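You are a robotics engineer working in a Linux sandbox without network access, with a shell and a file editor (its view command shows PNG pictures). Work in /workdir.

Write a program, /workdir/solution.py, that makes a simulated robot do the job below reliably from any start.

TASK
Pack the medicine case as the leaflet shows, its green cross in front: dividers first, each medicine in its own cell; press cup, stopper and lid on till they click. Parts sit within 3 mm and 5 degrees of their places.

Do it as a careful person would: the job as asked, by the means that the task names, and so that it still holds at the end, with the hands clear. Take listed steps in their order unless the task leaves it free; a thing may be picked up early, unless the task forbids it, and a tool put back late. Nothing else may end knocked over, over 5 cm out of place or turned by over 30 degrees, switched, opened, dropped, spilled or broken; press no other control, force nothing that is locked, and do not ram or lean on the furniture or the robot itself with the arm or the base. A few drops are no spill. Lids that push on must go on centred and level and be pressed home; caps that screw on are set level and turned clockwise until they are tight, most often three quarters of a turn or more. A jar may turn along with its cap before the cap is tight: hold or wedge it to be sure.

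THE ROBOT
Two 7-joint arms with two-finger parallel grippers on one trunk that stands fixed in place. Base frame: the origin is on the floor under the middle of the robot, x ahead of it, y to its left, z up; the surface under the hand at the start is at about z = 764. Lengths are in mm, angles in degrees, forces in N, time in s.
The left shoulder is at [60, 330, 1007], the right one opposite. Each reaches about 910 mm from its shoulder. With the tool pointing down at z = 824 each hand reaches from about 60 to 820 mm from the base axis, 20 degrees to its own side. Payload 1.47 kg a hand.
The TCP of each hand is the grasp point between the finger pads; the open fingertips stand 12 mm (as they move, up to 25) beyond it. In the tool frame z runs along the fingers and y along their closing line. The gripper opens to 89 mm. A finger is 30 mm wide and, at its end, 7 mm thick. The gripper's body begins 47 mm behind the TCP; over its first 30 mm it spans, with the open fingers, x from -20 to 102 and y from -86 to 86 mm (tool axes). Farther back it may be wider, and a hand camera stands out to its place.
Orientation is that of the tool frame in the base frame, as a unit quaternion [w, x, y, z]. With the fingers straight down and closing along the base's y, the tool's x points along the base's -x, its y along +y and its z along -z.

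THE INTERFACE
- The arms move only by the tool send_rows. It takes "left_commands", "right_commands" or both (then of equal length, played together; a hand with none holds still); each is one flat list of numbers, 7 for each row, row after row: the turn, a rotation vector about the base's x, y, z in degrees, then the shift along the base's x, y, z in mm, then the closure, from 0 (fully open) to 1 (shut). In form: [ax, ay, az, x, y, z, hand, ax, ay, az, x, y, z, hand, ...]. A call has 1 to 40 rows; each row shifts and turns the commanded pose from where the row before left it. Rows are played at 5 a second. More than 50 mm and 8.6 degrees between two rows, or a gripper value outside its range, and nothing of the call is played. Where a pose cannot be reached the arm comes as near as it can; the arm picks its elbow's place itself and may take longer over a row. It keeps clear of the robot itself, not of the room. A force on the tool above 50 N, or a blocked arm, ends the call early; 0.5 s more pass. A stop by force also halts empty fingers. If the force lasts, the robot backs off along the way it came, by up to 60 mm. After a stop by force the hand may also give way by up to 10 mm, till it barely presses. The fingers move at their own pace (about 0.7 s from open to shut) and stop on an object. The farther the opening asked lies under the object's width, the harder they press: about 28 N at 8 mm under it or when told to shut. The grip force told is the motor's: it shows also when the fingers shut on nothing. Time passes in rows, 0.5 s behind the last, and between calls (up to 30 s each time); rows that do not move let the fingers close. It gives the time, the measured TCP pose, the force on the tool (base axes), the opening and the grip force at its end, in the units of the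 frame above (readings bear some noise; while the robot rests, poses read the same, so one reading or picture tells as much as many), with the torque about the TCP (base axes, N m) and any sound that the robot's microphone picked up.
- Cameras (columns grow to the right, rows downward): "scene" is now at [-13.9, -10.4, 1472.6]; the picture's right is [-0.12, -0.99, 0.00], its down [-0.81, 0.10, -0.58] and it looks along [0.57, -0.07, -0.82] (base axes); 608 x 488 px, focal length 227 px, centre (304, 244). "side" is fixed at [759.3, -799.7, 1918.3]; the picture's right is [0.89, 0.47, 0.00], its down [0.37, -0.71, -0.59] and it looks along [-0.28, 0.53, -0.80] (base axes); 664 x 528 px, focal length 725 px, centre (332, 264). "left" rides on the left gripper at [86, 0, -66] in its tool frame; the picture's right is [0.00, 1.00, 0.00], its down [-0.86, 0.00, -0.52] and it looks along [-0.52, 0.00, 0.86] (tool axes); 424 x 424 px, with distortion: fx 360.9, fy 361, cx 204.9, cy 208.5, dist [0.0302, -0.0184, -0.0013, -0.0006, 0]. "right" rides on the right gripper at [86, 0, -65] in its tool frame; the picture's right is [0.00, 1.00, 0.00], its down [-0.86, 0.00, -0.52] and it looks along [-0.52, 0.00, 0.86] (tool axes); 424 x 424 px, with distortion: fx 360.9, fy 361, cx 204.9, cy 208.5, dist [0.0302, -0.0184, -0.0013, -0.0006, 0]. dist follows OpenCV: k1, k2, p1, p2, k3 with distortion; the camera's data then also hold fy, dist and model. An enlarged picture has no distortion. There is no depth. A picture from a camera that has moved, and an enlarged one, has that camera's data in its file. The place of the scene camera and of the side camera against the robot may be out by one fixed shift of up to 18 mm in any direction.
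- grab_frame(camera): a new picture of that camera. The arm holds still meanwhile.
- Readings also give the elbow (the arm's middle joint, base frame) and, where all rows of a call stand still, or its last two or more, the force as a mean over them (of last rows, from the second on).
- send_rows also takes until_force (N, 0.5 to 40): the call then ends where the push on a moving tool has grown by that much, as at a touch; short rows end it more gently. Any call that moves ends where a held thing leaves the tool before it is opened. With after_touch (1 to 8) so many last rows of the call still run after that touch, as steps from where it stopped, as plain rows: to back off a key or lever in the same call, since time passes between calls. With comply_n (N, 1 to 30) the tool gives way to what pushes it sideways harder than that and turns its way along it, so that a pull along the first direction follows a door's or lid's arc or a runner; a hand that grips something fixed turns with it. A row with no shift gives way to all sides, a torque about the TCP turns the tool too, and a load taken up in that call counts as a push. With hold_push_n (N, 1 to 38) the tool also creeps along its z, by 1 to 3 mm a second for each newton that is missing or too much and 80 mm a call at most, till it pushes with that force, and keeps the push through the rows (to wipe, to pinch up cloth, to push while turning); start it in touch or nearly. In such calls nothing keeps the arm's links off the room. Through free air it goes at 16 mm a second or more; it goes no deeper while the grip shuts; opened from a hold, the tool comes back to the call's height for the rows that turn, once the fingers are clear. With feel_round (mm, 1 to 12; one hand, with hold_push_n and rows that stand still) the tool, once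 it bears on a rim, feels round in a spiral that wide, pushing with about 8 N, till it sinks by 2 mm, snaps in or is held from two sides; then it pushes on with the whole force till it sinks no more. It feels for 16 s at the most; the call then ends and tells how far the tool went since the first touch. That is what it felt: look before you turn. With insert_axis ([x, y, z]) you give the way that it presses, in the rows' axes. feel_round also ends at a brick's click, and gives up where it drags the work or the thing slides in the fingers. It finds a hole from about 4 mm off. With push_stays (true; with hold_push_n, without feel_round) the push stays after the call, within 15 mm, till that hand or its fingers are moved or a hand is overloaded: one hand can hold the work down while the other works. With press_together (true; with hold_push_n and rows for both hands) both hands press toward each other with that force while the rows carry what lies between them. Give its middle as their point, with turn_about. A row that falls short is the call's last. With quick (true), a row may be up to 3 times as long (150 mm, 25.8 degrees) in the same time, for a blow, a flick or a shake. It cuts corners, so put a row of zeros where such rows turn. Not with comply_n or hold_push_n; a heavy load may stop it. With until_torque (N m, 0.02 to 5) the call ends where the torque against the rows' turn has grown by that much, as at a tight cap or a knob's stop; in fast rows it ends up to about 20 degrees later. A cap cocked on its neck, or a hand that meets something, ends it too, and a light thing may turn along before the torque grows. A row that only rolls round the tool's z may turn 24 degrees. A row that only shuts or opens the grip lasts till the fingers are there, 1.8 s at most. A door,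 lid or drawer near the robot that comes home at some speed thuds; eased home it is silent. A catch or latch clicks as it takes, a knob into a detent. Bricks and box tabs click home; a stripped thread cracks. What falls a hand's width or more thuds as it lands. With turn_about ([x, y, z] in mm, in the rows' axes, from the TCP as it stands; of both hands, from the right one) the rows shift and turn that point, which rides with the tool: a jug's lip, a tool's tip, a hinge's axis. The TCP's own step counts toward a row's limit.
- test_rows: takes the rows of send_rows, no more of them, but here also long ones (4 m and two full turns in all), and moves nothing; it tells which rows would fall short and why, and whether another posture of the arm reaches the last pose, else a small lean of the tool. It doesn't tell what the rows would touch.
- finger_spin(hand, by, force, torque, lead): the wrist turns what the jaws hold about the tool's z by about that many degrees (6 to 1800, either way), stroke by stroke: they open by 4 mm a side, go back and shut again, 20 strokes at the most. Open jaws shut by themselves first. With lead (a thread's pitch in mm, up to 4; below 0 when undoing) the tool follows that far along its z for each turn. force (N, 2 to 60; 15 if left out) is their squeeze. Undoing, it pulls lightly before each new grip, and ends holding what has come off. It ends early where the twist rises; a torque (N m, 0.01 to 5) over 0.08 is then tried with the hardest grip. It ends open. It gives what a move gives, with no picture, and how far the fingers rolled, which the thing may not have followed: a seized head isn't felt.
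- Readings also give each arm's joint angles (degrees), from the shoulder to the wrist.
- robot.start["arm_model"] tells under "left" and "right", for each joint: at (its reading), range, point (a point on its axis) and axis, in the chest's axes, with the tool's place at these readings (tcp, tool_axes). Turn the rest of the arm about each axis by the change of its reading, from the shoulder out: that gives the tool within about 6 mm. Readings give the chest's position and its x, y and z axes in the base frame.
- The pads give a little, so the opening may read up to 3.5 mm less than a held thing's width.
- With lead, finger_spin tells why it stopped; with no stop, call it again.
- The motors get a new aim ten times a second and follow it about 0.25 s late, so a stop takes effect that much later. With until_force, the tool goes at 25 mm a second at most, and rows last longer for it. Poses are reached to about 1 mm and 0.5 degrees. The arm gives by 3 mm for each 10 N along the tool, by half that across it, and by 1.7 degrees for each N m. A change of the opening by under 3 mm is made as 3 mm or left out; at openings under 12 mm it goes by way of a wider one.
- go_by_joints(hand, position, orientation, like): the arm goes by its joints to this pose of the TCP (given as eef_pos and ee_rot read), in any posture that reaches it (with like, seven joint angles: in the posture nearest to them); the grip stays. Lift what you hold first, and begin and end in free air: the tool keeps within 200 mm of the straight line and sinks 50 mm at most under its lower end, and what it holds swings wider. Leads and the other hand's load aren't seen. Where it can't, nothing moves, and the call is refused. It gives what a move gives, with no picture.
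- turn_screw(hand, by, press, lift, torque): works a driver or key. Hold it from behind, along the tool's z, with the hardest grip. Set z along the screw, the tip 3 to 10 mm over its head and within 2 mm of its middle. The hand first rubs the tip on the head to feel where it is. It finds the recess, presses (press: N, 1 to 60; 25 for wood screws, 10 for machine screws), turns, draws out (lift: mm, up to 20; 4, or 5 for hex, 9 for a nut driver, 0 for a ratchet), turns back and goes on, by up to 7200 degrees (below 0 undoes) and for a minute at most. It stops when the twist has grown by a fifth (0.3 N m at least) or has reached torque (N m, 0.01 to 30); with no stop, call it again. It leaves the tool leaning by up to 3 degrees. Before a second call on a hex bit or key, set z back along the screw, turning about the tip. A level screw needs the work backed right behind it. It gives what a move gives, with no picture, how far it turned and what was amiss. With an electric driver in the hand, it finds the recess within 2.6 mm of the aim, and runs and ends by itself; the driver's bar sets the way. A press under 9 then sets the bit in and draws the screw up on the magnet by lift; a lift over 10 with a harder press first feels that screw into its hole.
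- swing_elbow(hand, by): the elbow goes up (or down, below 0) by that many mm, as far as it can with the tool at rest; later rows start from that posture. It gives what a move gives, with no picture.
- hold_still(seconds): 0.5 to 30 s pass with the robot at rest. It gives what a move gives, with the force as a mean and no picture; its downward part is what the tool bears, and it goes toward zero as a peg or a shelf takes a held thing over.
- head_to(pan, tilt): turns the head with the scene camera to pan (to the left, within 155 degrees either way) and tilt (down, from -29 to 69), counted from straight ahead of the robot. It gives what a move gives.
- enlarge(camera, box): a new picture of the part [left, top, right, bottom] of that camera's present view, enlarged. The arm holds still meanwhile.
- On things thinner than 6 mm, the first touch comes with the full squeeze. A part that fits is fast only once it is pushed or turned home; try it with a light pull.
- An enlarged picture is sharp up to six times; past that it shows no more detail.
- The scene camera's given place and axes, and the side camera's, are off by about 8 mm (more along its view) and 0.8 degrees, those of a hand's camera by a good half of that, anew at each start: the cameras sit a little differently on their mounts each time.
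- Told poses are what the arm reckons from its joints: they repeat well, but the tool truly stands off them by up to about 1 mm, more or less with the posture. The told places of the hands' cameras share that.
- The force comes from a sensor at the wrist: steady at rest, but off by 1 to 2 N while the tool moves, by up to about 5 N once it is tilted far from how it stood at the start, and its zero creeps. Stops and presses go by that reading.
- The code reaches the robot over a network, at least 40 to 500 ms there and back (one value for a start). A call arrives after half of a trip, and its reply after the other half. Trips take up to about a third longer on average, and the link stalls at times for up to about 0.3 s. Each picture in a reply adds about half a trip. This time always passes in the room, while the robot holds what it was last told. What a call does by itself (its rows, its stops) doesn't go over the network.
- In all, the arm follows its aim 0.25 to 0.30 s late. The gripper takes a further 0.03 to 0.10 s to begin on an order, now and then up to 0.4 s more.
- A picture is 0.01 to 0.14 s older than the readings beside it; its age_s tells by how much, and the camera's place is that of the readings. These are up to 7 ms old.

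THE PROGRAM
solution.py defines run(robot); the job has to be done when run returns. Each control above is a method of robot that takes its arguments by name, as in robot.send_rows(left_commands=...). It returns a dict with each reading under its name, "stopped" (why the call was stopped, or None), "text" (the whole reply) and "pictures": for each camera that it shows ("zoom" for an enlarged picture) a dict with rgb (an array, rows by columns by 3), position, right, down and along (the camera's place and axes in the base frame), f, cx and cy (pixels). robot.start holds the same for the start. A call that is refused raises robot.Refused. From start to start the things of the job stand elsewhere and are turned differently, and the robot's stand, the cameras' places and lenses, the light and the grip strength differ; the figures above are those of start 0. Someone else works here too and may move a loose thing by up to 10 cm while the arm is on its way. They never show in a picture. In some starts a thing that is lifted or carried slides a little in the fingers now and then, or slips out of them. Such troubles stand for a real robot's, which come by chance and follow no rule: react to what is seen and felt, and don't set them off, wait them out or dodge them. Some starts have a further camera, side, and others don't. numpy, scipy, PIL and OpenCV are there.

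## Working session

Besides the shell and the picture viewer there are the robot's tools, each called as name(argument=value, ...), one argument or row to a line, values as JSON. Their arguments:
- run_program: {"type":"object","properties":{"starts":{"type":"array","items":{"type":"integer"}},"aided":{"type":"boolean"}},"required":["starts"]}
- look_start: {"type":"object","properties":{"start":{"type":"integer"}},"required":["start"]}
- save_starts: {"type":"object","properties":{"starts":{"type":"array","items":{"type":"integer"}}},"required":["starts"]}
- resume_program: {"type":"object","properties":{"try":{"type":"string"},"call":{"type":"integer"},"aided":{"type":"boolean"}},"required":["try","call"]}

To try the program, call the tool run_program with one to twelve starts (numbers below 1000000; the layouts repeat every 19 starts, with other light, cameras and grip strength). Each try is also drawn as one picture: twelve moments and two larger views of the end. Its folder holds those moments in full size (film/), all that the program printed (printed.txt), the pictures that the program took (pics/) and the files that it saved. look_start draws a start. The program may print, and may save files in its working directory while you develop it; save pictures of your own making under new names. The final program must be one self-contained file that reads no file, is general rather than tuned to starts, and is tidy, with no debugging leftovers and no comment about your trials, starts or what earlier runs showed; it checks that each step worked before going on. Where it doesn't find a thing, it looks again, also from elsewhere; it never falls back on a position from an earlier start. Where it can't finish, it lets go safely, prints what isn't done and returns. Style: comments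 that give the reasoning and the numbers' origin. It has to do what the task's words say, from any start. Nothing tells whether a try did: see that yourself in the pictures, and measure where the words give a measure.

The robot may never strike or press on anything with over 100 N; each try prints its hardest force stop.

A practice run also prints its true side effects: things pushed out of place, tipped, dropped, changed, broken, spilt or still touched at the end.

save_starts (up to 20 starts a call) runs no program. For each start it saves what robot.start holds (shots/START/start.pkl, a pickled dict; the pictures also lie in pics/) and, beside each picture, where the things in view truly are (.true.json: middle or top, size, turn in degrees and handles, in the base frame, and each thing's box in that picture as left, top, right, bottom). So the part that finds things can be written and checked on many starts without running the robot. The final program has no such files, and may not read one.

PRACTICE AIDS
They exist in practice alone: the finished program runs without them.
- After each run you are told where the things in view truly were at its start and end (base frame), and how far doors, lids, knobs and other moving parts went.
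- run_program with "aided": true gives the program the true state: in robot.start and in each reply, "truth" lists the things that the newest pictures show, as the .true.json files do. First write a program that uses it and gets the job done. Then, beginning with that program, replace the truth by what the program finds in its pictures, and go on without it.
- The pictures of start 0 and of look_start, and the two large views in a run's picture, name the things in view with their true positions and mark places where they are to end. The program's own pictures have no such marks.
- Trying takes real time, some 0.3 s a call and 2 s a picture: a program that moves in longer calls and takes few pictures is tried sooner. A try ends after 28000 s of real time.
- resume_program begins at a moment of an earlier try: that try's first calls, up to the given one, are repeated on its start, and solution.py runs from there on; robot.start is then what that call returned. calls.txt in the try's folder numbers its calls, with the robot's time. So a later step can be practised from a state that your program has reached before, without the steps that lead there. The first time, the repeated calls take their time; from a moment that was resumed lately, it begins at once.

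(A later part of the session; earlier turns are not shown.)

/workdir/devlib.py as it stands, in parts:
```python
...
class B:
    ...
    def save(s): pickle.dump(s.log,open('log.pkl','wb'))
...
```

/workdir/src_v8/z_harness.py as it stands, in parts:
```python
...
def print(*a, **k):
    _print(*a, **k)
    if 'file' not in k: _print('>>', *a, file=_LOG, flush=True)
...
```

run_program(
  starts=[164,165,166,167,168,169,170,171,172,173,174,175],
  aided=false,
)

```text
start 164: the program ran to its end; ended at 1284 s after 712 calls; force stops 0; side effects: none; picture: runs/028_start164/film.png
truly, at the start (base frame, mm): long divider middle [685.0, 200.0, 789.0], turned -90.0 degrees; short divider middle [520.0, 120.0, 789.0], turned -90.0 degrees; short divider middle [565.0, 120.0, 789.0], turned -90.0 degrees; short divider middle [610.0, 120.0, 789.0], turned -90.0 degrees; cough syrup bottle middle [477.0, -460.0, 809.0], turned 12.0 degrees; gauze roll middle [493.0, -381.0, 803.0], turned -1.0 degrees; tablet tube middle [635.0, -395.0, 801.0], turned -90.0 degrees; plaster carton middle [483.0, -184.0, 804.0], turned -179.0 degrees; eye drop bottle middle [621.0, -467.0, 805.0], turned 40.0 degrees; saline carton middle [652.0, -331.0, 804.0], turned -180.0 degrees; lotion bottle middle [597.0, -265.0, 810.0], turned 175.0 degrees; balm jar middle [487.0, -276.0, 802.0], turned 175.0 degrees; dosing cup middle [786.0, -212.0, 782.0], turned 151.0 degrees; tube stopper middle [689.0, -261.0, 782.0], turned -115.0 degrees; case lid middle [738.0, -65.0, 814.0], turned -96.0 degrees; medicine case middle [580.0, -90.0, 792.0], turned -90.0 degrees
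truly, at the end (base frame, mm): long divider middle [581.0, -90.0, 793.0], turned -90.0 degrees; short divider middle [581.0, -91.0, 793.0], turned 180.0 degrees; short divider middle [582.0, -40.0, 793.0], turned -180.0 degrees; short divider middle [581.0, -141.0, 793.0], turned -180.0 degrees; cough syrup bottle middle [609.0, -13.0, 813.0], turned -38.0 degrees; gauze roll middle [608.0, -64.0, 807.0], turned -47.0 degrees; tablet tube middle [608.0, -116.0, 805.0], turned -126.0 degrees; plaster carton middle [608.0, -165.0, 808.0], turned -90.0 degrees; eye drop bottle middle [554.0, -14.0, 809.0], turned 176.0 degrees; saline carton middle [555.0, -64.0, 808.0], turned -89.0 degrees; lotion bottle middle [555.0, -116.0, 814.0], turned -174.0 degrees; balm jar middle [554.0, -166.0, 806.0], turned -173.0 degrees; dosing cup middle [609.0, -13.0, 843.0], turned 92.0 degrees; tube stopper middle [608.0, -116.0, 836.0], turned -178.0 degrees; case lid middle [581.0, -90.0, 847.0], turned -90.0 degrees
truly, parts that move: right tool box catch turns from 0 (shut) to 100 (open) degrees: 0 at the start, 0 to 0 on the way, 0 at the end
eye drop bottle: the right arm stopped: stopped (right hand): the held thing left the tool; the commanded pose is now the measured one
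eye drop bottle: the right arm stopped: stopped in row 10 (right hand): the held thing left the tool; the commanded pose is now the measured one
The case is packed and shut.

start 165: the program ran to its end; ended at 962 s after 583 calls; force stops 0; side effects: none; picture: runs/028_start165/film.png
truly, at the start (base frame, mm): long divider middle [585.0, 250.0, 789.0], turned -90.0 degrees; short divider middle [420.0, 170.0, 789.0], turned -90.0 degrees; short divider middle [465.0, 170.0, 789.0], turned -90.0 degrees; short divider middle [510.0, 170.0, 789.0], turned -90.0 degrees; cough syrup bottle middle [462.0, -335.0, 809.0], turned 54.0 degrees; gauze roll middle [382.0, -306.0, 803.0], turned -14.0 degrees; tablet tube middle [529.0, -197.0, 801.0], turned 135.0 degrees; plaster carton middle [390.0, -364.0, 804.0], turned -119.0 degrees; eye drop bottle middle [385.0, -177.0, 805.0], turned -65.0 degrees; saline carton middle [461.0, -248.0, 804.0], turned 2.0 degrees; lotion bottle middle [480.0, -421.0, 810.0], turned 112.0 degrees; balm jar middle [448.0, -188.0, 802.0], turned -107.0 degrees; dosing cup middle [594.0, -213.0, 782.0], turned -97.0 degrees; tube stopper middle [767.0, -368.0, 774.0], turned 41.0 degrees; case lid middle [635.0, -40.0, 814.0], turned -90.0 degrees; medicine case middle [480.0, -40.0, 792.0], turned -90.0 degrees
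truly, at the end (base frame, mm): long divider middle [481.0, -40.0, 793.0], turned -90.0 degrees; short divider middle [481.0, 11.0, 793.0], turned -180.0 degrees; short divider middle [481.0, -40.0, 793.0], turned -180.0 degrees; short divider middle [481.0, -91.0, 793.0], turned -180.0 degrees; cough syrup bottle middle [508.0, 38.0, 813.0], turned -1.0 degrees; gauze roll middle [509.0, -14.0, 807.0], turned 107.0 degrees; tablet tube middle [509.0, -66.0, 805.0], turned 88.0 degrees; plaster carton middle [509.0, -115.0, 808.0], turned -90.0 degrees; eye drop bottle middle [454.0, 37.0, 809.0], turned -111.0 degrees; saline carton middle [454.0, -14.0, 808.0], turned 90.0 degrees; lotion bottle middle [454.0, -65.0, 814.0], turned 114.0 degrees; balm jar middle [454.0, -116.0, 806.0], turned -64.0 degrees; dosing cup middle [508.0, 38.0, 843.0], turned -89.0 degrees; tube stopper middle [509.0, -66.0, 836.0], turned -21.0 degrees; case lid middle [481.0, -40.0, 847.0], turned -90.0 degrees
truly, parts that move: right tool box catch turns from 0 (shut) to 100 (open) degrees: 0 at the start, 0 to 0 on the way, 0 at the end
The case is packed and shut.

start 166: the program ran to its end; ended at 1163 s after 662 calls; force stops 0; side effects: none; picture: runs/028_start166/film.png
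truly, at the start (base frame, mm): long divider middle [685.0, 250.0, 789.0], turned -90.0 degrees; short divider middle [520.0, 170.0, 789.0], turned -90.0 degrees; short divider middle [565.0, 170.0, 789.0], turned -90.0 degrees; short divider middle [610.0, 170.0, 789.0], turned -90.0 degrees; cough syrup bottle middle [476.0, -283.0, 809.0], turned 140.0 degrees; gauze roll middle [562.0, -179.0, 803.0], turned -110.0 degrees; tablet tube middle [591.0, -419.0, 801.0], turned 121.0 degrees; plaster carton middle [552.0, -238.0, 804.0], turned 80.0 degrees; eye drop bottle middle [424.0, -352.0, 781.0], turned 86.0 degrees; saline carton middle [453.0, -130.0, 801.0], turned -97.0 degrees; lotion bottle middle [472.0, -436.0, 810.0], turned -106.0 degrees; balm jar middle [549.0, -347.0, 802.0], turned 60.0 degrees; dosing cup middle [808.0, -290.0, 779.0], turned -132.0 degrees; tube stopper middle [765.0, -190.0, 782.0], turned 21.0 degrees; case lid middle [735.0, -40.0, 814.0], turned -90.0 degrees; medicine case middle [580.0, -40.0, 792.0], turned -90.0 degrees
truly, at the end (base frame, mm): long divider middle [581.0, -40.0, 793.0], turned -90.0 degrees; short divider middle [581.0, 11.0, 793.0], turned -180.0 degrees; short divider middle [581.0, -40.0, 793.0], turned -180.0 degrees; short divider middle [581.0, -91.0, 793.0], turned 180.0 degrees; cough syrup bottle middle [608.0, 37.0, 813.0], turned 82.0 degrees; gauze roll middle [608.0, -14.0, 807.0], turned -95.0 degrees; tablet tube middle [609.0, -65.0, 805.0], turned 73.0 degrees; plaster carton middle [608.0, -117.0, 808.0], turned 90.0 degrees; eye drop bottle middle [554.0, 36.0, 809.0], turned -173.0 degrees; saline carton middle [554.0, -14.0, 808.0], turned -89.0 degrees; lotion bottle middle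 [554.0, -65.0, 814.0], turned -88.0 degrees; balm jar middle [554.0, -116.0, 806.0], turned 76.0 degrees; dosing cup middle [608.0, 37.0, 843.0], turned -135.0 degrees; tube stopper middle [609.0, -65.0, 836.0], turned -81.0 degrees; case lid middle [581.0, -40.0, 847.0], turned -90.0 degrees
truly, parts that move: right tool box catch turns from 0 (shut) to 100 (open) degrees: 0 at the start, 0 to 0 on the way, 0 at the end
The case is packed and shut.

start 167: the program ran to its end; ended at 1136 s after 655 calls; force stops 0; side effects: none; picture: runs/028_start167/film.png
truly, at the start (base frame, mm): long divider middle [735.0, 350.0, 789.0], turned -90.0 degrees; short divider middle [570.0, 270.0, 789.0], turned -90.0 degrees; short divider middle [615.0, 270.0, 789.0], turned -90.0 degrees; short divider middle [660.0, 270.0, 789.0], turned -90.0 degrees; cough syrup bottle middle [528.0, -244.0, 809.0], turned -99.0 degrees; gauze roll middle [620.0, -159.0, 803.0], turned 104.0 degrees; tablet tube middle [706.0, -231.0, 801.0], turned -178.0 degrees; plaster carton middle [678.0, -125.0, 804.0], turned -21.0 degrees; eye drop bottle middle [527.0, -344.0, 805.0], turned -152.0 degrees; saline carton middle [678.0, -339.0, 804.0], turned 165.0 degrees; lotion bottle middle [610.0, -244.0, 810.0], turned -30.0 degrees; balm jar middle [529.0, -150.0, 802.0], turned -174.0 degrees; dosing cup middle [840.0, -112.0, 782.0], turned -12.0 degrees; tube stopper middle [798.0, -166.0, 782.0], turned 30.0 degrees; case lid middle [785.0, 60.0, 814.0], turned -90.0 degrees; yellow t-shirt middle [612.0, -750.0, 786.0], its own corners (two of the hem, then the upper outer ends) [[561.0, -773.0, 767.0], [616.0, -744.0, 766.0], [644.0, -812.0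, 765.0], [568.0, -635.0, 765.0]], the middle of its top edge [657.0, -715.0, 766.0], 22% lying open
truly, at the end (base frame, mm): long divider middle [631.0, 59.0, 793.0], turned -90.0 degrees; short divider middle [631.0, 110.0, 793.0], turned -180.0 degrees; short divider middle [631.0, 59.0, 793.0], turned 180.0 degrees; short divider middle [631.0, 8.0, 793.0], turned 180.0 degrees; cough syrup bottle middle [658.0, 136.0, 813.0], turned -11.0 degrees; gauze roll middle [658.0, 85.0, 807.0], turned 173.0 degrees; tablet tube middle [656.0, 33.0, 805.0], turned -103.0 degrees; plaster carton middle [658.0, -16.0, 808.0], turned -89.0 degrees; eye drop bottle middle [605.0, 135.0, 809.0], turned -108.0 degrees; saline carton middle [604.0, 85.0, 808.0], turned -90.0 degrees; lotion bottle middle [604.0, 34.0, 814.0], turned -21.0 degrees; balm jar middle [604.0, -17.0, 806.0], turned -165.0 degrees; dosing cup middle [658.0, 136.0, 843.0], turned -14.0 degrees; tube stopper middle [656.0, 33.0, 836.0], turned 80.0 degrees; case lid middle [631.0, 59.0, 847.0], turned -90.0 degrees
truly, parts that move: right tool box catch turns from 0 (shut) to 100 (open) degrees: 0 at the start, 0 to 0 on the way, 0 at the end
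The case is packed and shut.

start 168: the program ran to its end; ended at 1040 s after 644 calls; force stops 0; side effects: none; picture: runs/028_start168/film.png
truly, at the start (base frame, mm): long divider middle [735.0, 300.0, 789.0], turned -90.0 degrees; short divider middle [570.0, 220.0, 789.0], turned -90.0 degrees; short divider middle [615.0, 220.0, 789.0], turned -90.0 degrees; short divider middle [660.0, 220.0, 789.0], turned -90.0 degrees; cough syrup bottle middle [605.0, -310.0, 809.0], turned -128.0 degrees; gauze roll middle [628.0, -164.0, 803.0], turned 86.0 degrees; tablet tube middle [526.0, -261.0, 801.0], turned -135.0 degrees; plaster carton middle [685.0, -225.0, 804.0], turned 0.0 degrees; eye drop bottle middle [607.0, -247.0, 805.0], turned 110.0 degrees; saline carton middle [685.0, -155.0, 804.0], turned 0.0 degrees; lotion bottle middle [564.0, -473.0, 784.0], turned -3.0 degrees; balm jar middle [539.0, -193.0, 802.0], turned -54.0 degrees; dosing cup middle [828.0, -151.0, 782.0], turned 164.0 degrees; tube stopper middle [748.0, -263.0, 782.0], turned 100.0 degrees; case lid middle [785.0, 10.0, 814.0], turned -90.0 degrees; medicine case middle [630.0, 10.0, 792.0], turned -90.0 degrees
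truly, at the end (base frame, mm): long divider middle [630.0, 9.0, 793.0], turned -89.0 degrees; short divider middle [630.0, 60.0, 793.0], turned -179.0 degrees; short divider middle [630.0, 10.0, 793.0], turned -179.0 degrees; short divider middle [630.0, -41.0, 793.0], turned -179.0 degrees; cough syrup bottle middle [657.0, 86.0, 813.0], turned -38.0 degrees; gauze roll middle [657.0, 35.0, 807.0], turned 156.0 degrees; tablet tube middle [658.0, -16.0, 805.0], turned 177.0 degrees; plaster carton middle [658.0, -66.0, 808.0], turned 90.0 degrees; eye drop bottle middle [603.0, 86.0, 809.0], turned 165.0 degrees; saline carton middle [602.0, 35.0, 808.0], turned 90.0 degrees; lotion bottle middle [603.0, -16.0, 814.0], turned 160.0 degrees; balm jar middle [604.0, -67.0, 806.0], turned -48.0 degrees; dosing cup middle [657.0, 86.0, 843.0], turned 168.0 degrees; tube stopper middle [658.0, -16.0, 836.0], turned 161.0 degrees; case lid middle [630.0, 10.0, 847.0], turned -89.0 degrees
truly, parts that move: right tool box catch turns from 0 (shut) to 100 (open) degrees: 0 at the start, 0 to 0 on the way, 0 at the end
The case is packed and shut.

start 169: the program ran to its end; ended at 1024 s after 632 calls; force stops 0; side effects: none; picture: runs/028_start169/film.png
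truly, at the start (base frame, mm): long divider middle [635.0, 350.0, 789.0], turned -90.0 degrees; short divider middle [470.0, 270.0, 789.0], turned -90.0 degrees; short divider middle [515.0, 270.0, 789.0], turned -90.0 degrees; short divider middle [560.0, 270.0, 789.0], turned -90.0 degrees; cough syrup bottle middle [600.0, -352.0, 809.0], turned 72.0 degrees; gauze roll middle [429.0, -289.0, 803.0], turned 62.0 degrees; tablet tube middle [555.0, -282.0, 801.0], turned 136.0 degrees; plaster carton middle [405.0, -89.0, 801.0], turned 127.0 degrees; eye drop bottle middle [494.0, -92.0, 805.0], turned -95.0 degrees; saline carton middle [503.0, -156.0, 804.0], turned -98.0 degrees; lotion bottle middle [526.0, -417.0, 784.0], turned 178.0 degrees; balm jar middle [435.0, -164.0, 802.0], turned 51.0 degrees; dosing cup middle [749.0, -239.0, 782.0], turned 16.0 degrees; tube stopper middle [723.0, -147.0, 782.0], turned 77.0 degrees; case lid middle [685.0, 60.0, 814.0], turned -90.0 degrees; medicine case middle [530.0, 60.0, 792.0], turned -90.0 degrees
truly, at the end (base frame, mm): long divider middle [530.0, 60.0, 793.0], turned -90.0 degrees; short divider middle [529.0, 111.0, 793.0], turned -179.0 degrees; short divider middle [530.0, 60.0, 793.0], turned -179.0 degrees; short divider middle [530.0, 10.0, 793.0], turned -179.0 degrees; cough syrup bottle middle [556.0, 138.0, 813.0], turned 148.0 degrees; gauze roll middle [557.0, 86.0, 807.0], turned 12.0 degrees; tablet tube middle [557.0, 35.0, 805.0], turned 90.0 degrees; plaster carton middle [557.0, -14.0, 808.0], turned 90.0 degrees; eye drop bottle middle [502.0, 137.0, 809.0], turned -128.0 degrees; saline carton middle [502.0, 86.0, 808.0], turned -90.0 degrees; lotion bottle middle [502.0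, 35.0, 814.0], turned 80.0 degrees; balm jar middle [503.0, -16.0, 806.0], turned 56.0 degrees; dosing cup middle [556.0, 138.0, 843.0], turned 29.0 degrees; tube stopper middle [557.0, 35.0, 836.0], turned 16.0 degrees; case lid middle [529.0, 60.0, 847.0], turned -90.0 degrees
truly, parts that move: right tool box catch turns from 0 (shut) to 100 (open) degrees: 0 at the start, 0 to 0 on the way, 0 at the end
The case is packed and shut.

start 170: the program ran to its end; ended at 1383 s after 664 calls; force stops 0; side effects: none; picture: runs/028_start170/film.png
truly, at the start (base frame, mm): long divider middle [685.0, 200.0, 789.0], turned -90.0 degrees; short divider middle [520.0, 120.0, 789.0], turned -90.0 degrees; short divider middle [565.0, 120.0, 789.0], turned -90.0 degrees; short divider middle [610.0, 120.0, 789.0], turned -90.0 degrees; cough syrup bottle middle [644.0, -500.0, 809.0], turned -52.0 degrees; gauze roll middle [514.0, -230.0, 803.0], turned -124.0 degrees; tablet tube middle [635.0, -395.0, 801.0], turned -90.0 degrees; plaster carton middle [607.0, -316.0, 804.0], turned 70.0 degrees; eye drop bottle middle [517.0, -393.0, 805.0], turned -155.0 degrees; saline carton middle [575.0, -262.0, 804.0], turned 83.0 degrees; lotion bottle middle [557.0, -494.0, 810.0], turned -143.0 degrees; balm jar middle [515.0, -324.0, 802.0], turned -54.0 degrees; dosing cup middle [783.0, -294.0, 782.0], turned 19.0 degrees; tube stopper middle [768.0, -435.0, 782.0], turned 115.0 degrees; case lid middle [735.0, -90.0, 814.0], turned -90.0 degrees; medicine case middle [580.0, -90.0, 792.0], turned -90.0 degrees
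truly, at the end (base frame, mm): long divider middle [580.0, -91.0, 793.0], turned -90.0 degrees; short divider middle [580.0, -91.0, 793.0], turned 180.0 degrees; short divider middle [580.0, -40.0, 793.0], turned 180.0 degrees; short divider middle [580.0, -142.0, 793.0], turned 180.0 degrees; cough syrup bottle middle [607.0, -15.0, 813.0], turned -113.0 degrees; gauze roll middle [608.0, -65.0, 807.0], turned -117.0 degrees; tablet tube middle [606.0, -117.0, 805.0], turned -141.0 degrees; plaster carton middle [607.0, -166.0, 808.0], turned 89.0 degrees; eye drop bottle middle [553.0, -15.0, 809.0], turned 171.0 degrees; saline carton middle [553.0, -64.0, 808.0], turned 89.0 degrees; lotion bottle middle [553.0, -116.0, 814.0], turned -124.0 degrees; balm jar middle [553.0, -167.0, 806.0], turned -46.0 degrees; dosing cup middle [607.0, -15.0, 843.0], turned 24.0 degrees; tube stopper middle [606.0, -117.0, 836.0], turned 70.0 degrees; case lid middle [580.0, -91.0, 847.0], turned -90.0 degrees
truly, parts that move: right tool box catch turns from 0 (shut) to 100 (open) degrees: 0 at the start, 0 to 0 on the way, 0 at the end
syrup: the right arm stopped: stopped in row 4 (right hand): the held thing left the tool; the commanded pose is now the measured one
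The case is packed and shut.

start 171: the program ran to its end; ended at 1278 s after 720 calls; force stops 0; side effects: none; picture: runs/028_start171/film.png
truly, at the start (base frame, mm): long divider middle [535.0, 300.0, 789.0], turned -90.0 degrees; short divider middle [370.0, 220.0, 789.0], turned -90.0 degrees; short divider middle [415.0, 220.0, 789.0], turned -90.0 degrees; short divider middle [460.0, 220.0, 789.0], turned -90.0 degrees; cough syrup bottle middle [435.0, -334.0, 809.0], turned 59.0 degrees; gauze roll middle [329.0, -218.0, 803.0], turned 16.0 degrees; tablet tube middle [270.0, -287.0, 782.0], turned -90.0 degrees; plaster carton middle [398.0, -154.0, 804.0], turned -71.0 degrees; eye drop bottle middle [339.0, -108.0, 805.0], turned -80.0 degrees; saline carton middle [503.0, -386.0, 804.0], turned -167.0 degrees; lotion bottle middle [363.0, -475.0, 784.0], turned 180.0 degrees; balm jar middle [429.0, -223.0, 802.0], turned -107.0 degrees; dosing cup middle [736.0, -257.0, 774.0], turned 136.0 degrees; tube stopper middle [552.0, -282.0, 782.0], turned 141.0 degrees; case lid middle [585.0, 10.0, 814.0], turned -90.0 degrees; medicine case middle [430.0, 10.0, 792.0], turned -90.0 degrees
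truly, at the end (base frame, mm): long divider middle [430.0, 10.0, 793.0], turned -90.0 degrees; short divider middle [430.0, 61.0, 793.0], turned -180.0 degrees; short divider middle [430.0, 10.0, 793.0], turned -180.0 degrees; short divider middle [431.0, -41.0, 793.0], turned -180.0 degrees; cough syrup bottle middle [458.0, 88.0, 813.0], turned 7.0 degrees; gauze roll middle [457.0, 35.0, 807.0], turned 136.0 degrees; tablet tube middle [458.0, -15.0, 805.0], turned 162.0 degrees; plaster carton middle [458.0, -65.0, 808.0], turned -90.0 degrees; eye drop bottle middle [403.0, 86.0, 809.0], turned -125.0 degrees; saline carton middle [403.0, 36.0, 808.0], turned -90.0 degrees; lotion bottle middle [403.0, -16.0, 814.0], turned -178.0 degrees; balm jar middle [403.0, -66.0, 806.0], turned -94.0 degrees; dosing cup middle [458.0, 88.0, 843.0], turned -179.0 degrees; tube stopper middle [458.0, -15.0, 836.0], turned 84.0 degrees; case lid middle [430.0, 10.0, 847.0], turned -90.0 degrees
truly, parts that move: right tool box catch turns from 0 (shut) to 100 (open) degrees: 0 at the start, 0 to 0 on the way, 0 at the end
The case is packed and shut.

start 172: the program ran to its end; ended at 1145 s after 629 calls; force stops 0; side effects: none; picture: runs/028_start172/film.png
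truly, at the start (base frame, mm): long divider middle [585.0, 200.0, 789.0], turned -90.0 degrees; short divider middle [420.0, 120.0, 789.0], turned -90.0 degrees; short divider middle [465.0, 120.0, 789.0], turned -90.0 degrees; short divider middle [510.0, 120.0, 789.0], turned -90.0 degrees; cough syrup bottle middle [501.0, -508.0, 809.0], turned 83.0 degrees; gauze roll middle [376.0, -309.0, 803.0], turned 67.0 degrees; tablet tube middle [374.0, -184.0, 801.0], turned 54.0 degrees; plaster carton middle [380.0, -505.0, 804.0], turned -43.0 degrees; eye drop bottle middle [654.0, -492.0, 805.0], turned 142.0 degrees; saline carton middle [356.0, -385.0, 801.0], turned 63.0 degrees; lotion bottle middle [531.0, -431.0, 810.0], turned 2.0 degrees; balm jar middle [538.0, -245.0, 802.0], turned 8.0 degrees; dosing cup middle [601.0, -294.0, 782.0], turned 26.0 degrees; tube stopper middle [708.0, -242.0, 779.0], turned -36.0 degrees; case lid middle [635.0, -90.0, 814.0], turned -90.0 degrees; medicine case middle [480.0, -90.0, 792.0], turned -90.0 degrees
truly, at the end (base frame, mm): long divider middle [481.0, -87.0, 793.0], turned 90.0 degrees; short divider middle [482.0, -37.0, 793.0], turned -180.0 degrees; short divider middle [482.0, -88.0, 793.0], turned -180.0 degrees; short divider middle [482.0, -138.0, 793.0], turned -180.0 degrees; cough syrup bottle middle [509.0, -12.0, 813.0], turned 53.0 degrees; gauze roll middle [508.0, -63.0, 807.0], turned -174.0 degrees; tablet tube middle [509.0, -115.0, 805.0], turned 0.0 degrees; plaster carton middle [509.0, -164.0, 808.0], turned 90.0 degrees; eye drop bottle middle [454.0, -12.0, 809.0], turned 111.0 degrees; saline carton middle [454.0, -62.0, 808.0], turned 90.0 degrees; lotion bottle middle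 [454.0, -114.0, 814.0], turned 19.0 degrees; balm jar middle [453.0, -165.0, 806.0], turned 13.0 degrees; dosing cup middle [509.0, -12.0, 843.0], turned 30.0 degrees; tube stopper middle [509.0, -115.0, 836.0], turned -77.0 degrees; case lid middle [481.0, -88.0, 847.0], turned -90.0 degrees
truly, parts that move: right tool box catch turns from 0 (shut) to 100 (open) degrees: 0 at the start, 0 to 0 on the way, 0 at the end
The case is packed and shut.

start 173: the program ran to its end; ended at 1137 s after 628 calls; force stops 0; side effects: none; picture: runs/028_start173/film.png
truly, at the start (base frame, mm): long divider middle [685.0, 200.0, 789.0], turned -90.0 degrees; short divider middle [520.0, 120.0, 789.0], turned -90.0 degrees; short divider middle [565.0, 120.0, 789.0], turned -90.0 degrees; short divider middle [610.0, 120.0, 789.0], turned -90.0 degrees; cough syrup bottle middle [646.0, -509.0, 809.0], turned -142.0 degrees; gauze roll middle [582.0, -305.0, 803.0], turned 138.0 degrees; tablet tube middle [481.0, -407.0, 801.0], turned -137.0 degrees; plaster carton middle [664.0, -333.0, 804.0], turned 134.0 degrees; eye drop bottle middle [475.0, -225.0, 805.0], turned 71.0 degrees; saline carton middle [613.0, -395.0, 804.0], turned -109.0 degrees; lotion bottle middle [645.0, -259.0, 810.0], turned 7.0 degrees; balm jar middle [513.0, -319.0, 802.0], turned -135.0 degrees; dosing cup middle [786.0, -337.0, 782.0], turned -23.0 degrees; tube stopper middle [795.0, -260.0, 782.0], turned -25.0 degrees; case lid middle [735.0, -90.0, 814.0], turned -90.0 degrees; medicine case middle [580.0, -90.0, 792.0], turned -90.0 degrees
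truly, at the end (base frame, mm): long divider middle [581.0, -90.0, 793.0], turned -90.0 degrees; short divider middle [582.0, -90.0, 793.0], turned 180.0 degrees; short divider middle [582.0, -40.0, 793.0], turned 180.0 degrees; short divider middle [581.0, -141.0, 793.0], turned 180.0 degrees; cough syrup bottle middle [609.0, -14.0, 813.0], turned 174.0 degrees; gauze roll middle [609.0, -65.0, 807.0], turned 96.0 degrees; tablet tube middle [608.0, -116.0, 805.0], turned 169.0 degrees; plaster carton middle [609.0, -166.0, 808.0], turned 89.0 degrees; eye drop bottle middle [555.0, -14.0, 809.0], turned 35.0 degrees; saline carton middle [555.0, -65.0, 808.0], turned -90.0 degrees; lotion bottle middle [554.0, -115.0, 814.0], turned 95.0 degrees; balm jar middle [554.0, -166.0, 806.0], turned -131.0 degrees; dosing cup middle [609.0, -14.0, 843.0], turned -2.0 degrees; tube stopper middle [608.0, -116.0, 836.0], turned -80.0 degrees; case lid middle [581.0, -90.0, 847.0], turned -90.0 degrees
truly, parts that move: right tool box catch turns from 0 (shut) to 100 (open) degrees: 0 at the start, 0 to 0 on the way, 0 at the end
The case is packed and shut.

start 174: the program ran to its end; ended at 1064 s after 643 calls; force stops 0; side effects: none; picture: runs/028_start174/film.png
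truly, at the start (base frame, mm): long divider middle [685.0, 400.0, 789.0], turned -90.0 degrees; short divider middle [520.0, 320.0, 789.0], turned -90.0 degrees; short divider middle [565.0, 320.0, 789.0], turned -90.0 degrees; short divider middle [610.0, 320.0, 789.0], turned -90.0 degrees; cough syrup bottle middle [655.0, -183.0, 809.0], turned 166.0 degrees; gauze roll middle [479.0, -193.0, 803.0], turned -82.0 degrees; tablet tube middle [486.0, -22.0, 801.0], turned 127.0 degrees; plaster carton middle [500.0, -270.0, 804.0], turned 123.0 degrees; eye drop bottle middle [718.0, -295.0, 805.0], turned -169.0 degrees; saline carton middle [608.0, -278.0, 804.0], turned 42.0 degrees; lotion bottle middle [562.0, -146.0, 810.0], turned -16.0 degrees; balm jar middle [568.0, -61.0, 802.0], turned 0.0 degrees; dosing cup middle [796.0, -168.0, 782.0], turned 17.0 degrees; tube stopper middle [692.0, -92.0, 782.0], turned 166.0 degrees; case lid middle [735.0, 110.0, 814.0], turned -90.0 degrees; medicine case middle [580.0, 110.0, 792.0], turned -90.0 degrees
truly, at the end (base frame, mm): long divider middle [581.0, 110.0, 793.0], turned -90.0 degrees; short divider middle [581.0, 160.0, 793.0], turned -180.0 degrees; short divider middle [581.0, 110.0, 793.0], turned -180.0 degrees; short divider middle [581.0, 59.0, 793.0], turned -180.0 degrees; cough syrup bottle middle [609.0, 187.0, 813.0], turned -130.0 degrees; gauze roll middle [608.0, 135.0, 807.0], turned -18.0 degrees; tablet tube middle [608.0, 85.0, 805.0], turned -156.0 degrees; plaster carton middle [608.0, 34.0, 808.0], turned 89.0 degrees; eye drop bottle middle [554.0, 186.0, 809.0], turned -102.0 degrees; saline carton middle [554.0, 136.0, 808.0], turned 90.0 degrees; lotion bottle middle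 [554.0, 85.0, 814.0], turned -16.0 degrees; balm jar middle [554.0, 34.0, 806.0], turned 1.0 degrees; dosing cup middle [609.0, 187.0, 843.0], turned 43.0 degrees; tube stopper middle [608.0, 85.0, 836.0], turned -120.0 degrees; case lid middle [581.0, 110.0, 847.0], turned -90.0 degrees; yellow t-shirt middle [562.0, -700.0, 786.0], its own corners (two of the hem, then the upper outer ends) [[511.0, -723.0, 767.0], [566.0, -694.0, 766.0], [594.0, -762.0, 765.0], [518.0, -585.0, 765.0]], the middle of its top edge [607.0, -665.0, 766.0], 22% lying open
truly, parts that move: right tool box catch turns from 0 (shut) to 100 (open) degrees: 0 at the start, 0 to 0 on the way, 0 at the end
The case is packed and shut.

start 175: the program ran to its end; ended at 1200 s after 640 calls; force stops 0; side effects: none; picture: runs/028_start175/film.png
truly, at the start (base frame, mm): long divider middle [635.0, 350.0, 789.0], turned -90.0 degrees; short divider middle [470.0, 270.0, 789.0], turned -90.0 degrees; short divider middle [515.0, 270.0, 789.0], turned -90.0 degrees; short divider middle [560.0, 270.0, 789.0], turned -90.0 degrees; cough syrup bottle middle [484.0, -88.0, 809.0], turned 46.0 degrees; gauze roll middle [614.0, -178.0, 803.0], turned -145.0 degrees; tablet tube middle [428.0, -283.0, 801.0], turned 115.0 degrees; plaster carton middle [438.0, -171.0, 804.0], turned -92.0 degrees; eye drop bottle middle [495.0, -245.0, 805.0], turned -90.0 degrees; saline carton middle [559.0, -113.0, 804.0], turned -4.0 degrees; lotion bottle middle [557.0, -264.0, 810.0], turned -65.0 degrees; balm jar middle [495.0, -175.0, 802.0], turned -90.0 degrees; dosing cup middle [686.0, -217.0, 782.0], turned 52.0 degrees; tube stopper middle [688.0, -286.0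, 782.0], turned -91.0 degrees; case lid middle [685.0, 60.0, 814.0], turned -90.0 degrees; medicine case middle [530.0, 60.0, 792.0], turned -90.0 degrees
truly, at the end (base frame, mm): long divider middle [531.0, 59.0, 793.0], turned -90.0 degrees; short divider middle [531.0, 59.0, 793.0], turned -180.0 degrees; short divider middle [531.0, 110.0, 793.0], turned -180.0 degrees; short divider middle [531.0, 8.0, 793.0], turned -180.0 degrees; cough syrup bottle middle [559.0, 136.0, 813.0], turned 107.0 degrees; gauze roll middle [559.0, 85.0, 807.0], turned 168.0 degrees; tablet tube middle [559.0, 34.0, 805.0], turned 62.0 degrees; plaster carton middle [559.0, -17.0, 808.0], turned -90.0 degrees; eye drop bottle middle [504.0, 135.0, 809.0], turned -127.0 degrees; saline carton middle [505.0, 85.0, 808.0], turned 90.0 degrees; lotion bottle middle [504.0, 33.0, 814.0], turned -64.0 degrees; balm jar middle [504.0, -17.0, 806.0], turned -80.0 degrees; dosing cup middle [559.0, 136.0, 843.0], turned 61.0 degrees; tube stopper middle [559.0, 34.0, 836.0], turned -139.0 degrees; case lid middle [531.0, 59.0, 847.0], turned -90.0 degrees
truly, parts that move: right tool box catch turns from 0 (shut) to 100 (open) degrees: 0 at the start, 0 to 0 on the way, 0 at the end
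short divider 2: the left arm stopped: stopped in row 4 (left hand): the held thing left the tool; the commanded pose is now the measured one
The case is packed and shut.
```

```bash
cd /workdir && ls runs/028_start164 runs/028_start164/film && cat > t97.py <<'E'
import numpy as np
# true end places: long, 3 short, syrup, gauze, tube, plasters, eye, saline, lotion, balm, cup, stopper, lid
D={
164:[(581,-90),(581,-91),(582,-40),(581,-141),(609,-13),(608,-64),(608,-116),(608,-165),(554,-14),(555,-64),(555,-116),(554,-166),(609,-13),(608,-116),(581,-90)],
165:[(481,-40),(481,11),(481,-40),(481,-91),(508,38),(509,-14),(509,-66),(509,-115),(454,37),(454,-14),(454,-65),(454,-116),(508,38),(509,-66),(481,-40)],
166:[(581,-40),(581,11),(581,-40),(581,-91),(608,37),(608,-14),(609,-65),(608,-117),(554,36),(554,-14),(554,-65),(554,-116),(608,37),(609,-65),(581,-40)],
167:[(631,59),(631,110),(631,59),(631,8),(658,136),(658,85),(656,33),(658,-16),(605,135),(604,85),(604,34),(604,-17),(658,136),(656,33),(631,59)],
168:[(630,9),(630,60),(630,10),(630,-41),(657,86),(657,35),(658,-16),(658,-66),(603,86),(602,35),(603,-16),(604,-67),(657,86),(658,-16),(630,10)],
169:[(530,60),(529,111),(530,60),(530,10),(556,138),(557,86),(557,35),(557,-14),(502,137),(502,86),(502,35),(503,-16),(556,138),(557,35),(529,60)],
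170:[(580,-91),(580,-91),(580,-40),(580,-142),(607,-15),(608,-65),(606,-117),(607,-166),(553,-15),(553,-64),(553,-116),(553,-167),(607,-15),(606,-117),(580,-91)],
171:[(430,10),(430,61),(430,10),(431,-41),(458,88),(457,35),(458,-15),(458,-65),(403,86),(403,36),(403,-16),(403,-66),(458,88),(458,-15),(430,10)],
172:[(481,-87),(482,-37),(482,-88),(482,-138),(509,-12),(508,-63),(509,-115),(509,-164),(454,-12),(454,-62),(454,-114),(453,-165),(509,-12),(509,-115),(481,-88)],
173:[(581,-90),(582,-90),(582,-40),(581,-141),(609,-14),(609,-65),(608,-116),(609,-166),(555,-14),(555,-65),(554,-115),(554,-166),(609,-14),(608,-116),(581,-90)],
174:[(581,110),(581,160),(581,110),(581,59),(609,187),(608,135),(608,85),(608,34),(554,186),(554,136),(554,85),(554,34),(609,187),(608,85),(581,110)],
175:[(531,59),(531,59),(531,110),(531,8),(559,136),(559,85),(559,34),(559,-17),(504,135),(505,85),(504,33),(504,-17),(559,136),(559,34),(531,59)]}
names='long s1 s2 s3 syrup gauze tube plasters eye saline lotion balm'.split()
for s,P in D.items():
    P=np.array(P,float); c=P[-1]
    sh=P[1:4][np.argsort(-P[1:4,1])]
    got=np.vstack([P[:1],sh,P[4:12]])
    want=np.array([(0,0),(0,50.75),(0,0),(0,-50.75)]+[(r*27.25,(1.5-k)*50.75) for r in (1,-1) for k in range(4)])+c
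    e=np.linalg.norm(got-want,axis=1)
    print(s,'worst %.1f %s'%(e.max(),names[e.argmax()]),'cup',np.linalg.norm(P[12]-P[4]),'stopper',np.linalg.norm(P[13]-P[6]))
E
python3 t97.py; for s in $(seq 164 175); do echo == $s; cat runs/028_start$s/printed.txt; done; grep -ci "click" runs/028_start164/calls.txt; head -5 runs/028_start164/calls.txt | cut -c1-200; md5sum solution.py
```

```text
runs/028_start164:
calls.txt
film
film.png
pics
printed.txt
solution.py

runs/028_start164/film:
00_0s.png
01_44s.png
02_79s.png
03_127s.png
04_210s.png
05_295s.png
06_420s.png
07_586s.png
08_768s.png
09_946s.png
10_1106s.png
11_1284s.png
164 worst 1.4 saline cup 0.0 stopper 0.0
165 worst 1.9 syrup cup 0.0 stopper 0.0
166 worst 0.9 syrup cup 0.0 stopper 0.0
167 worst 2.3 tube cup 0.0 stopper 0.0
168 worst 1.5 balm cup 0.0 stopper 0.0
169 worst 2.3 plasters cup 0.0 stopper 0.0
170 worst 1.6 saline cup 0.0 stopper 0.0
171 worst 2.0 syrup cup 0.0 stopper 0.0
172 worst 1.8 tube cup 0.0 stopper 0.0
173 worst 1.3 saline cup 0.0 stopper 0.0
174 worst 1.2 syrup cup 0.0 stopper 0.0
175 worst 1.4 saline cup 0.0 stopper 0.0
== 164
eye drop bottle: the right arm stopped: stopped (right hand): the held thing left the tool; the commanded pose is now the measured one
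eye drop bottle: the right arm stopped: stopped in row 10 (right hand): the held thing left the tool; the commanded pose is now the measured one
The case is packed and shut.
== 165
The case is packed and shut.
== 166
The case is packed and shut.
== 167
The case is packed and shut.
== 168
The case is packed and shut.
== 169
The case is packed and shut.
== 170
syrup: the right arm stopped: stopped in row 4 (right hand): the held thing left the tool; the commanded pose is now the measured one
The case is packed and shut.
== 171
The case is packed and shut.
== 172
The case is packed and shut.
== 173
The case is packed and shut.
== 174
The case is packed and shut.
== 175
short divider 2: the left arm stopped: stopped in row 4 (left hand): the held thing left the tool; the commanded pose is now the measured one
The case is packed and shut.
0
1 1.0 s send_rows
2 4.5 s send_rows
3 9.6 s go_by_joints
4 10.5 s send_rows
5 13.1 s send_rows
69a3becb855a6c073f02b53e82c66cc6  solution.py
```

View /workdir/runs/028_start164/film.png

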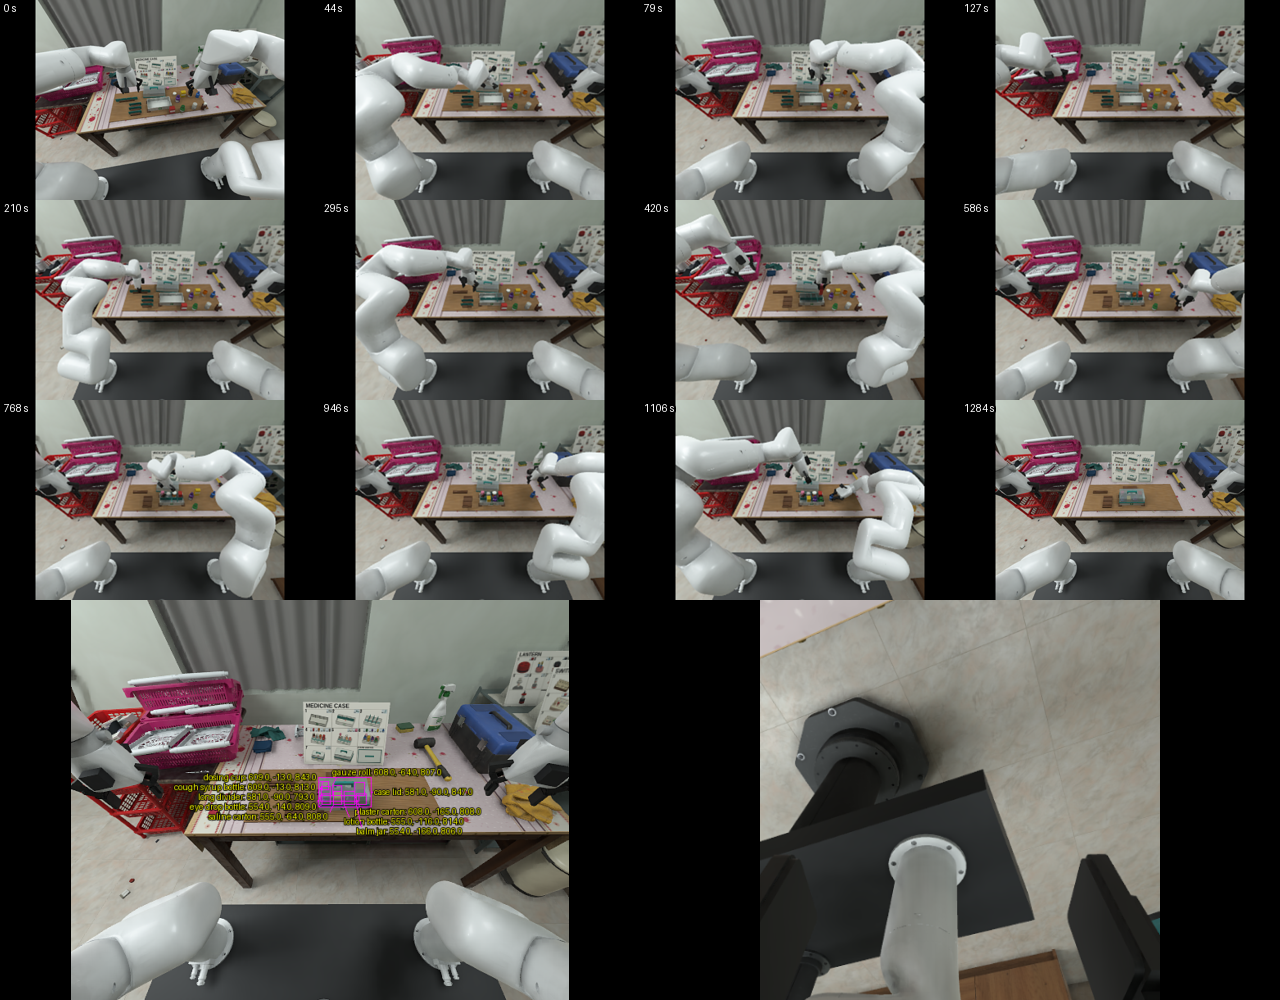

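```bash
cd /workdir && cat > t98.py <<'E'
import glob
from PIL import Image, ImageDraw
S=Image.new('RGB',(3*520,4*280))
for k,s in enumerate(range(164,176)):
    im=Image.open(sorted(glob.glob(f'runs/028_start{s}/film/11_*'))[0]).convert('RGB'); w,h=im.size
    c=im.crop((int(w*.2),int(h*.24),int(w*.85),int(h*.68))).resize((520,280),Image.LANCZOS)
    ImageDraw.Draw(c).text((4,4),str(s),fill=(255,255,0)); S.paste(c,(k%3*520,k//3*280))
S.save('v/end028.png')
E
python3 t98.py; cmp solution.py runs/028_start175/solution.py && echo same
```

```text
same
```

View /workdir/v/end028.png

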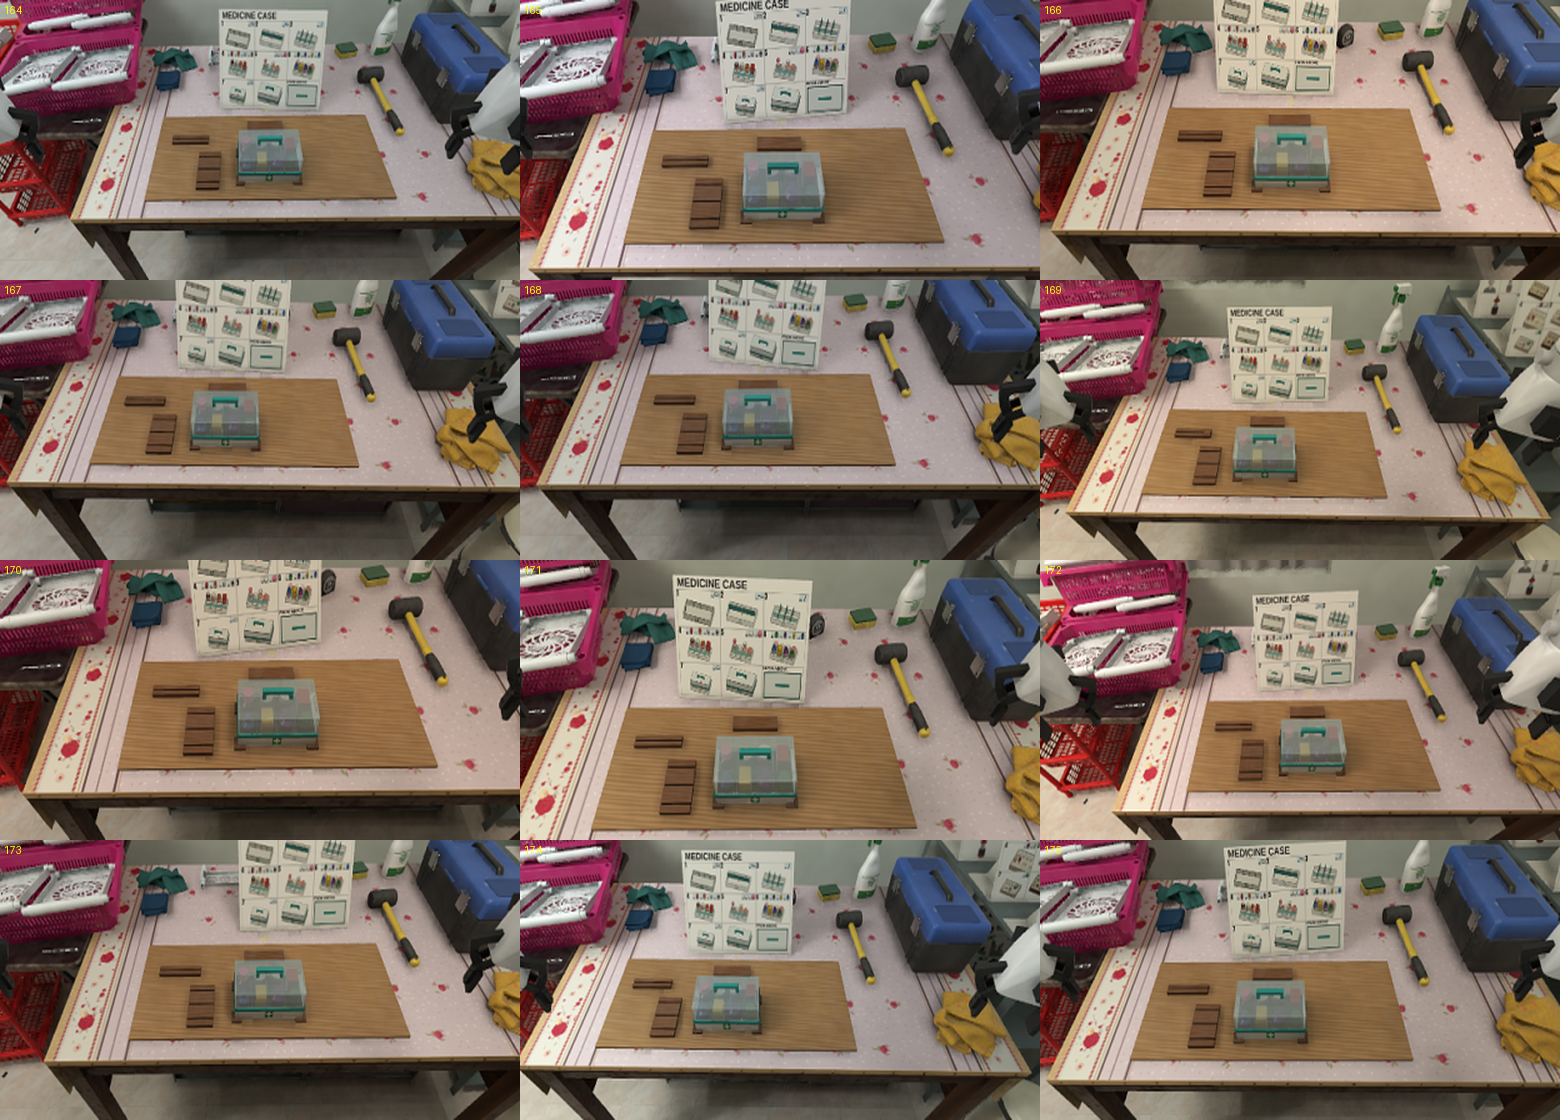

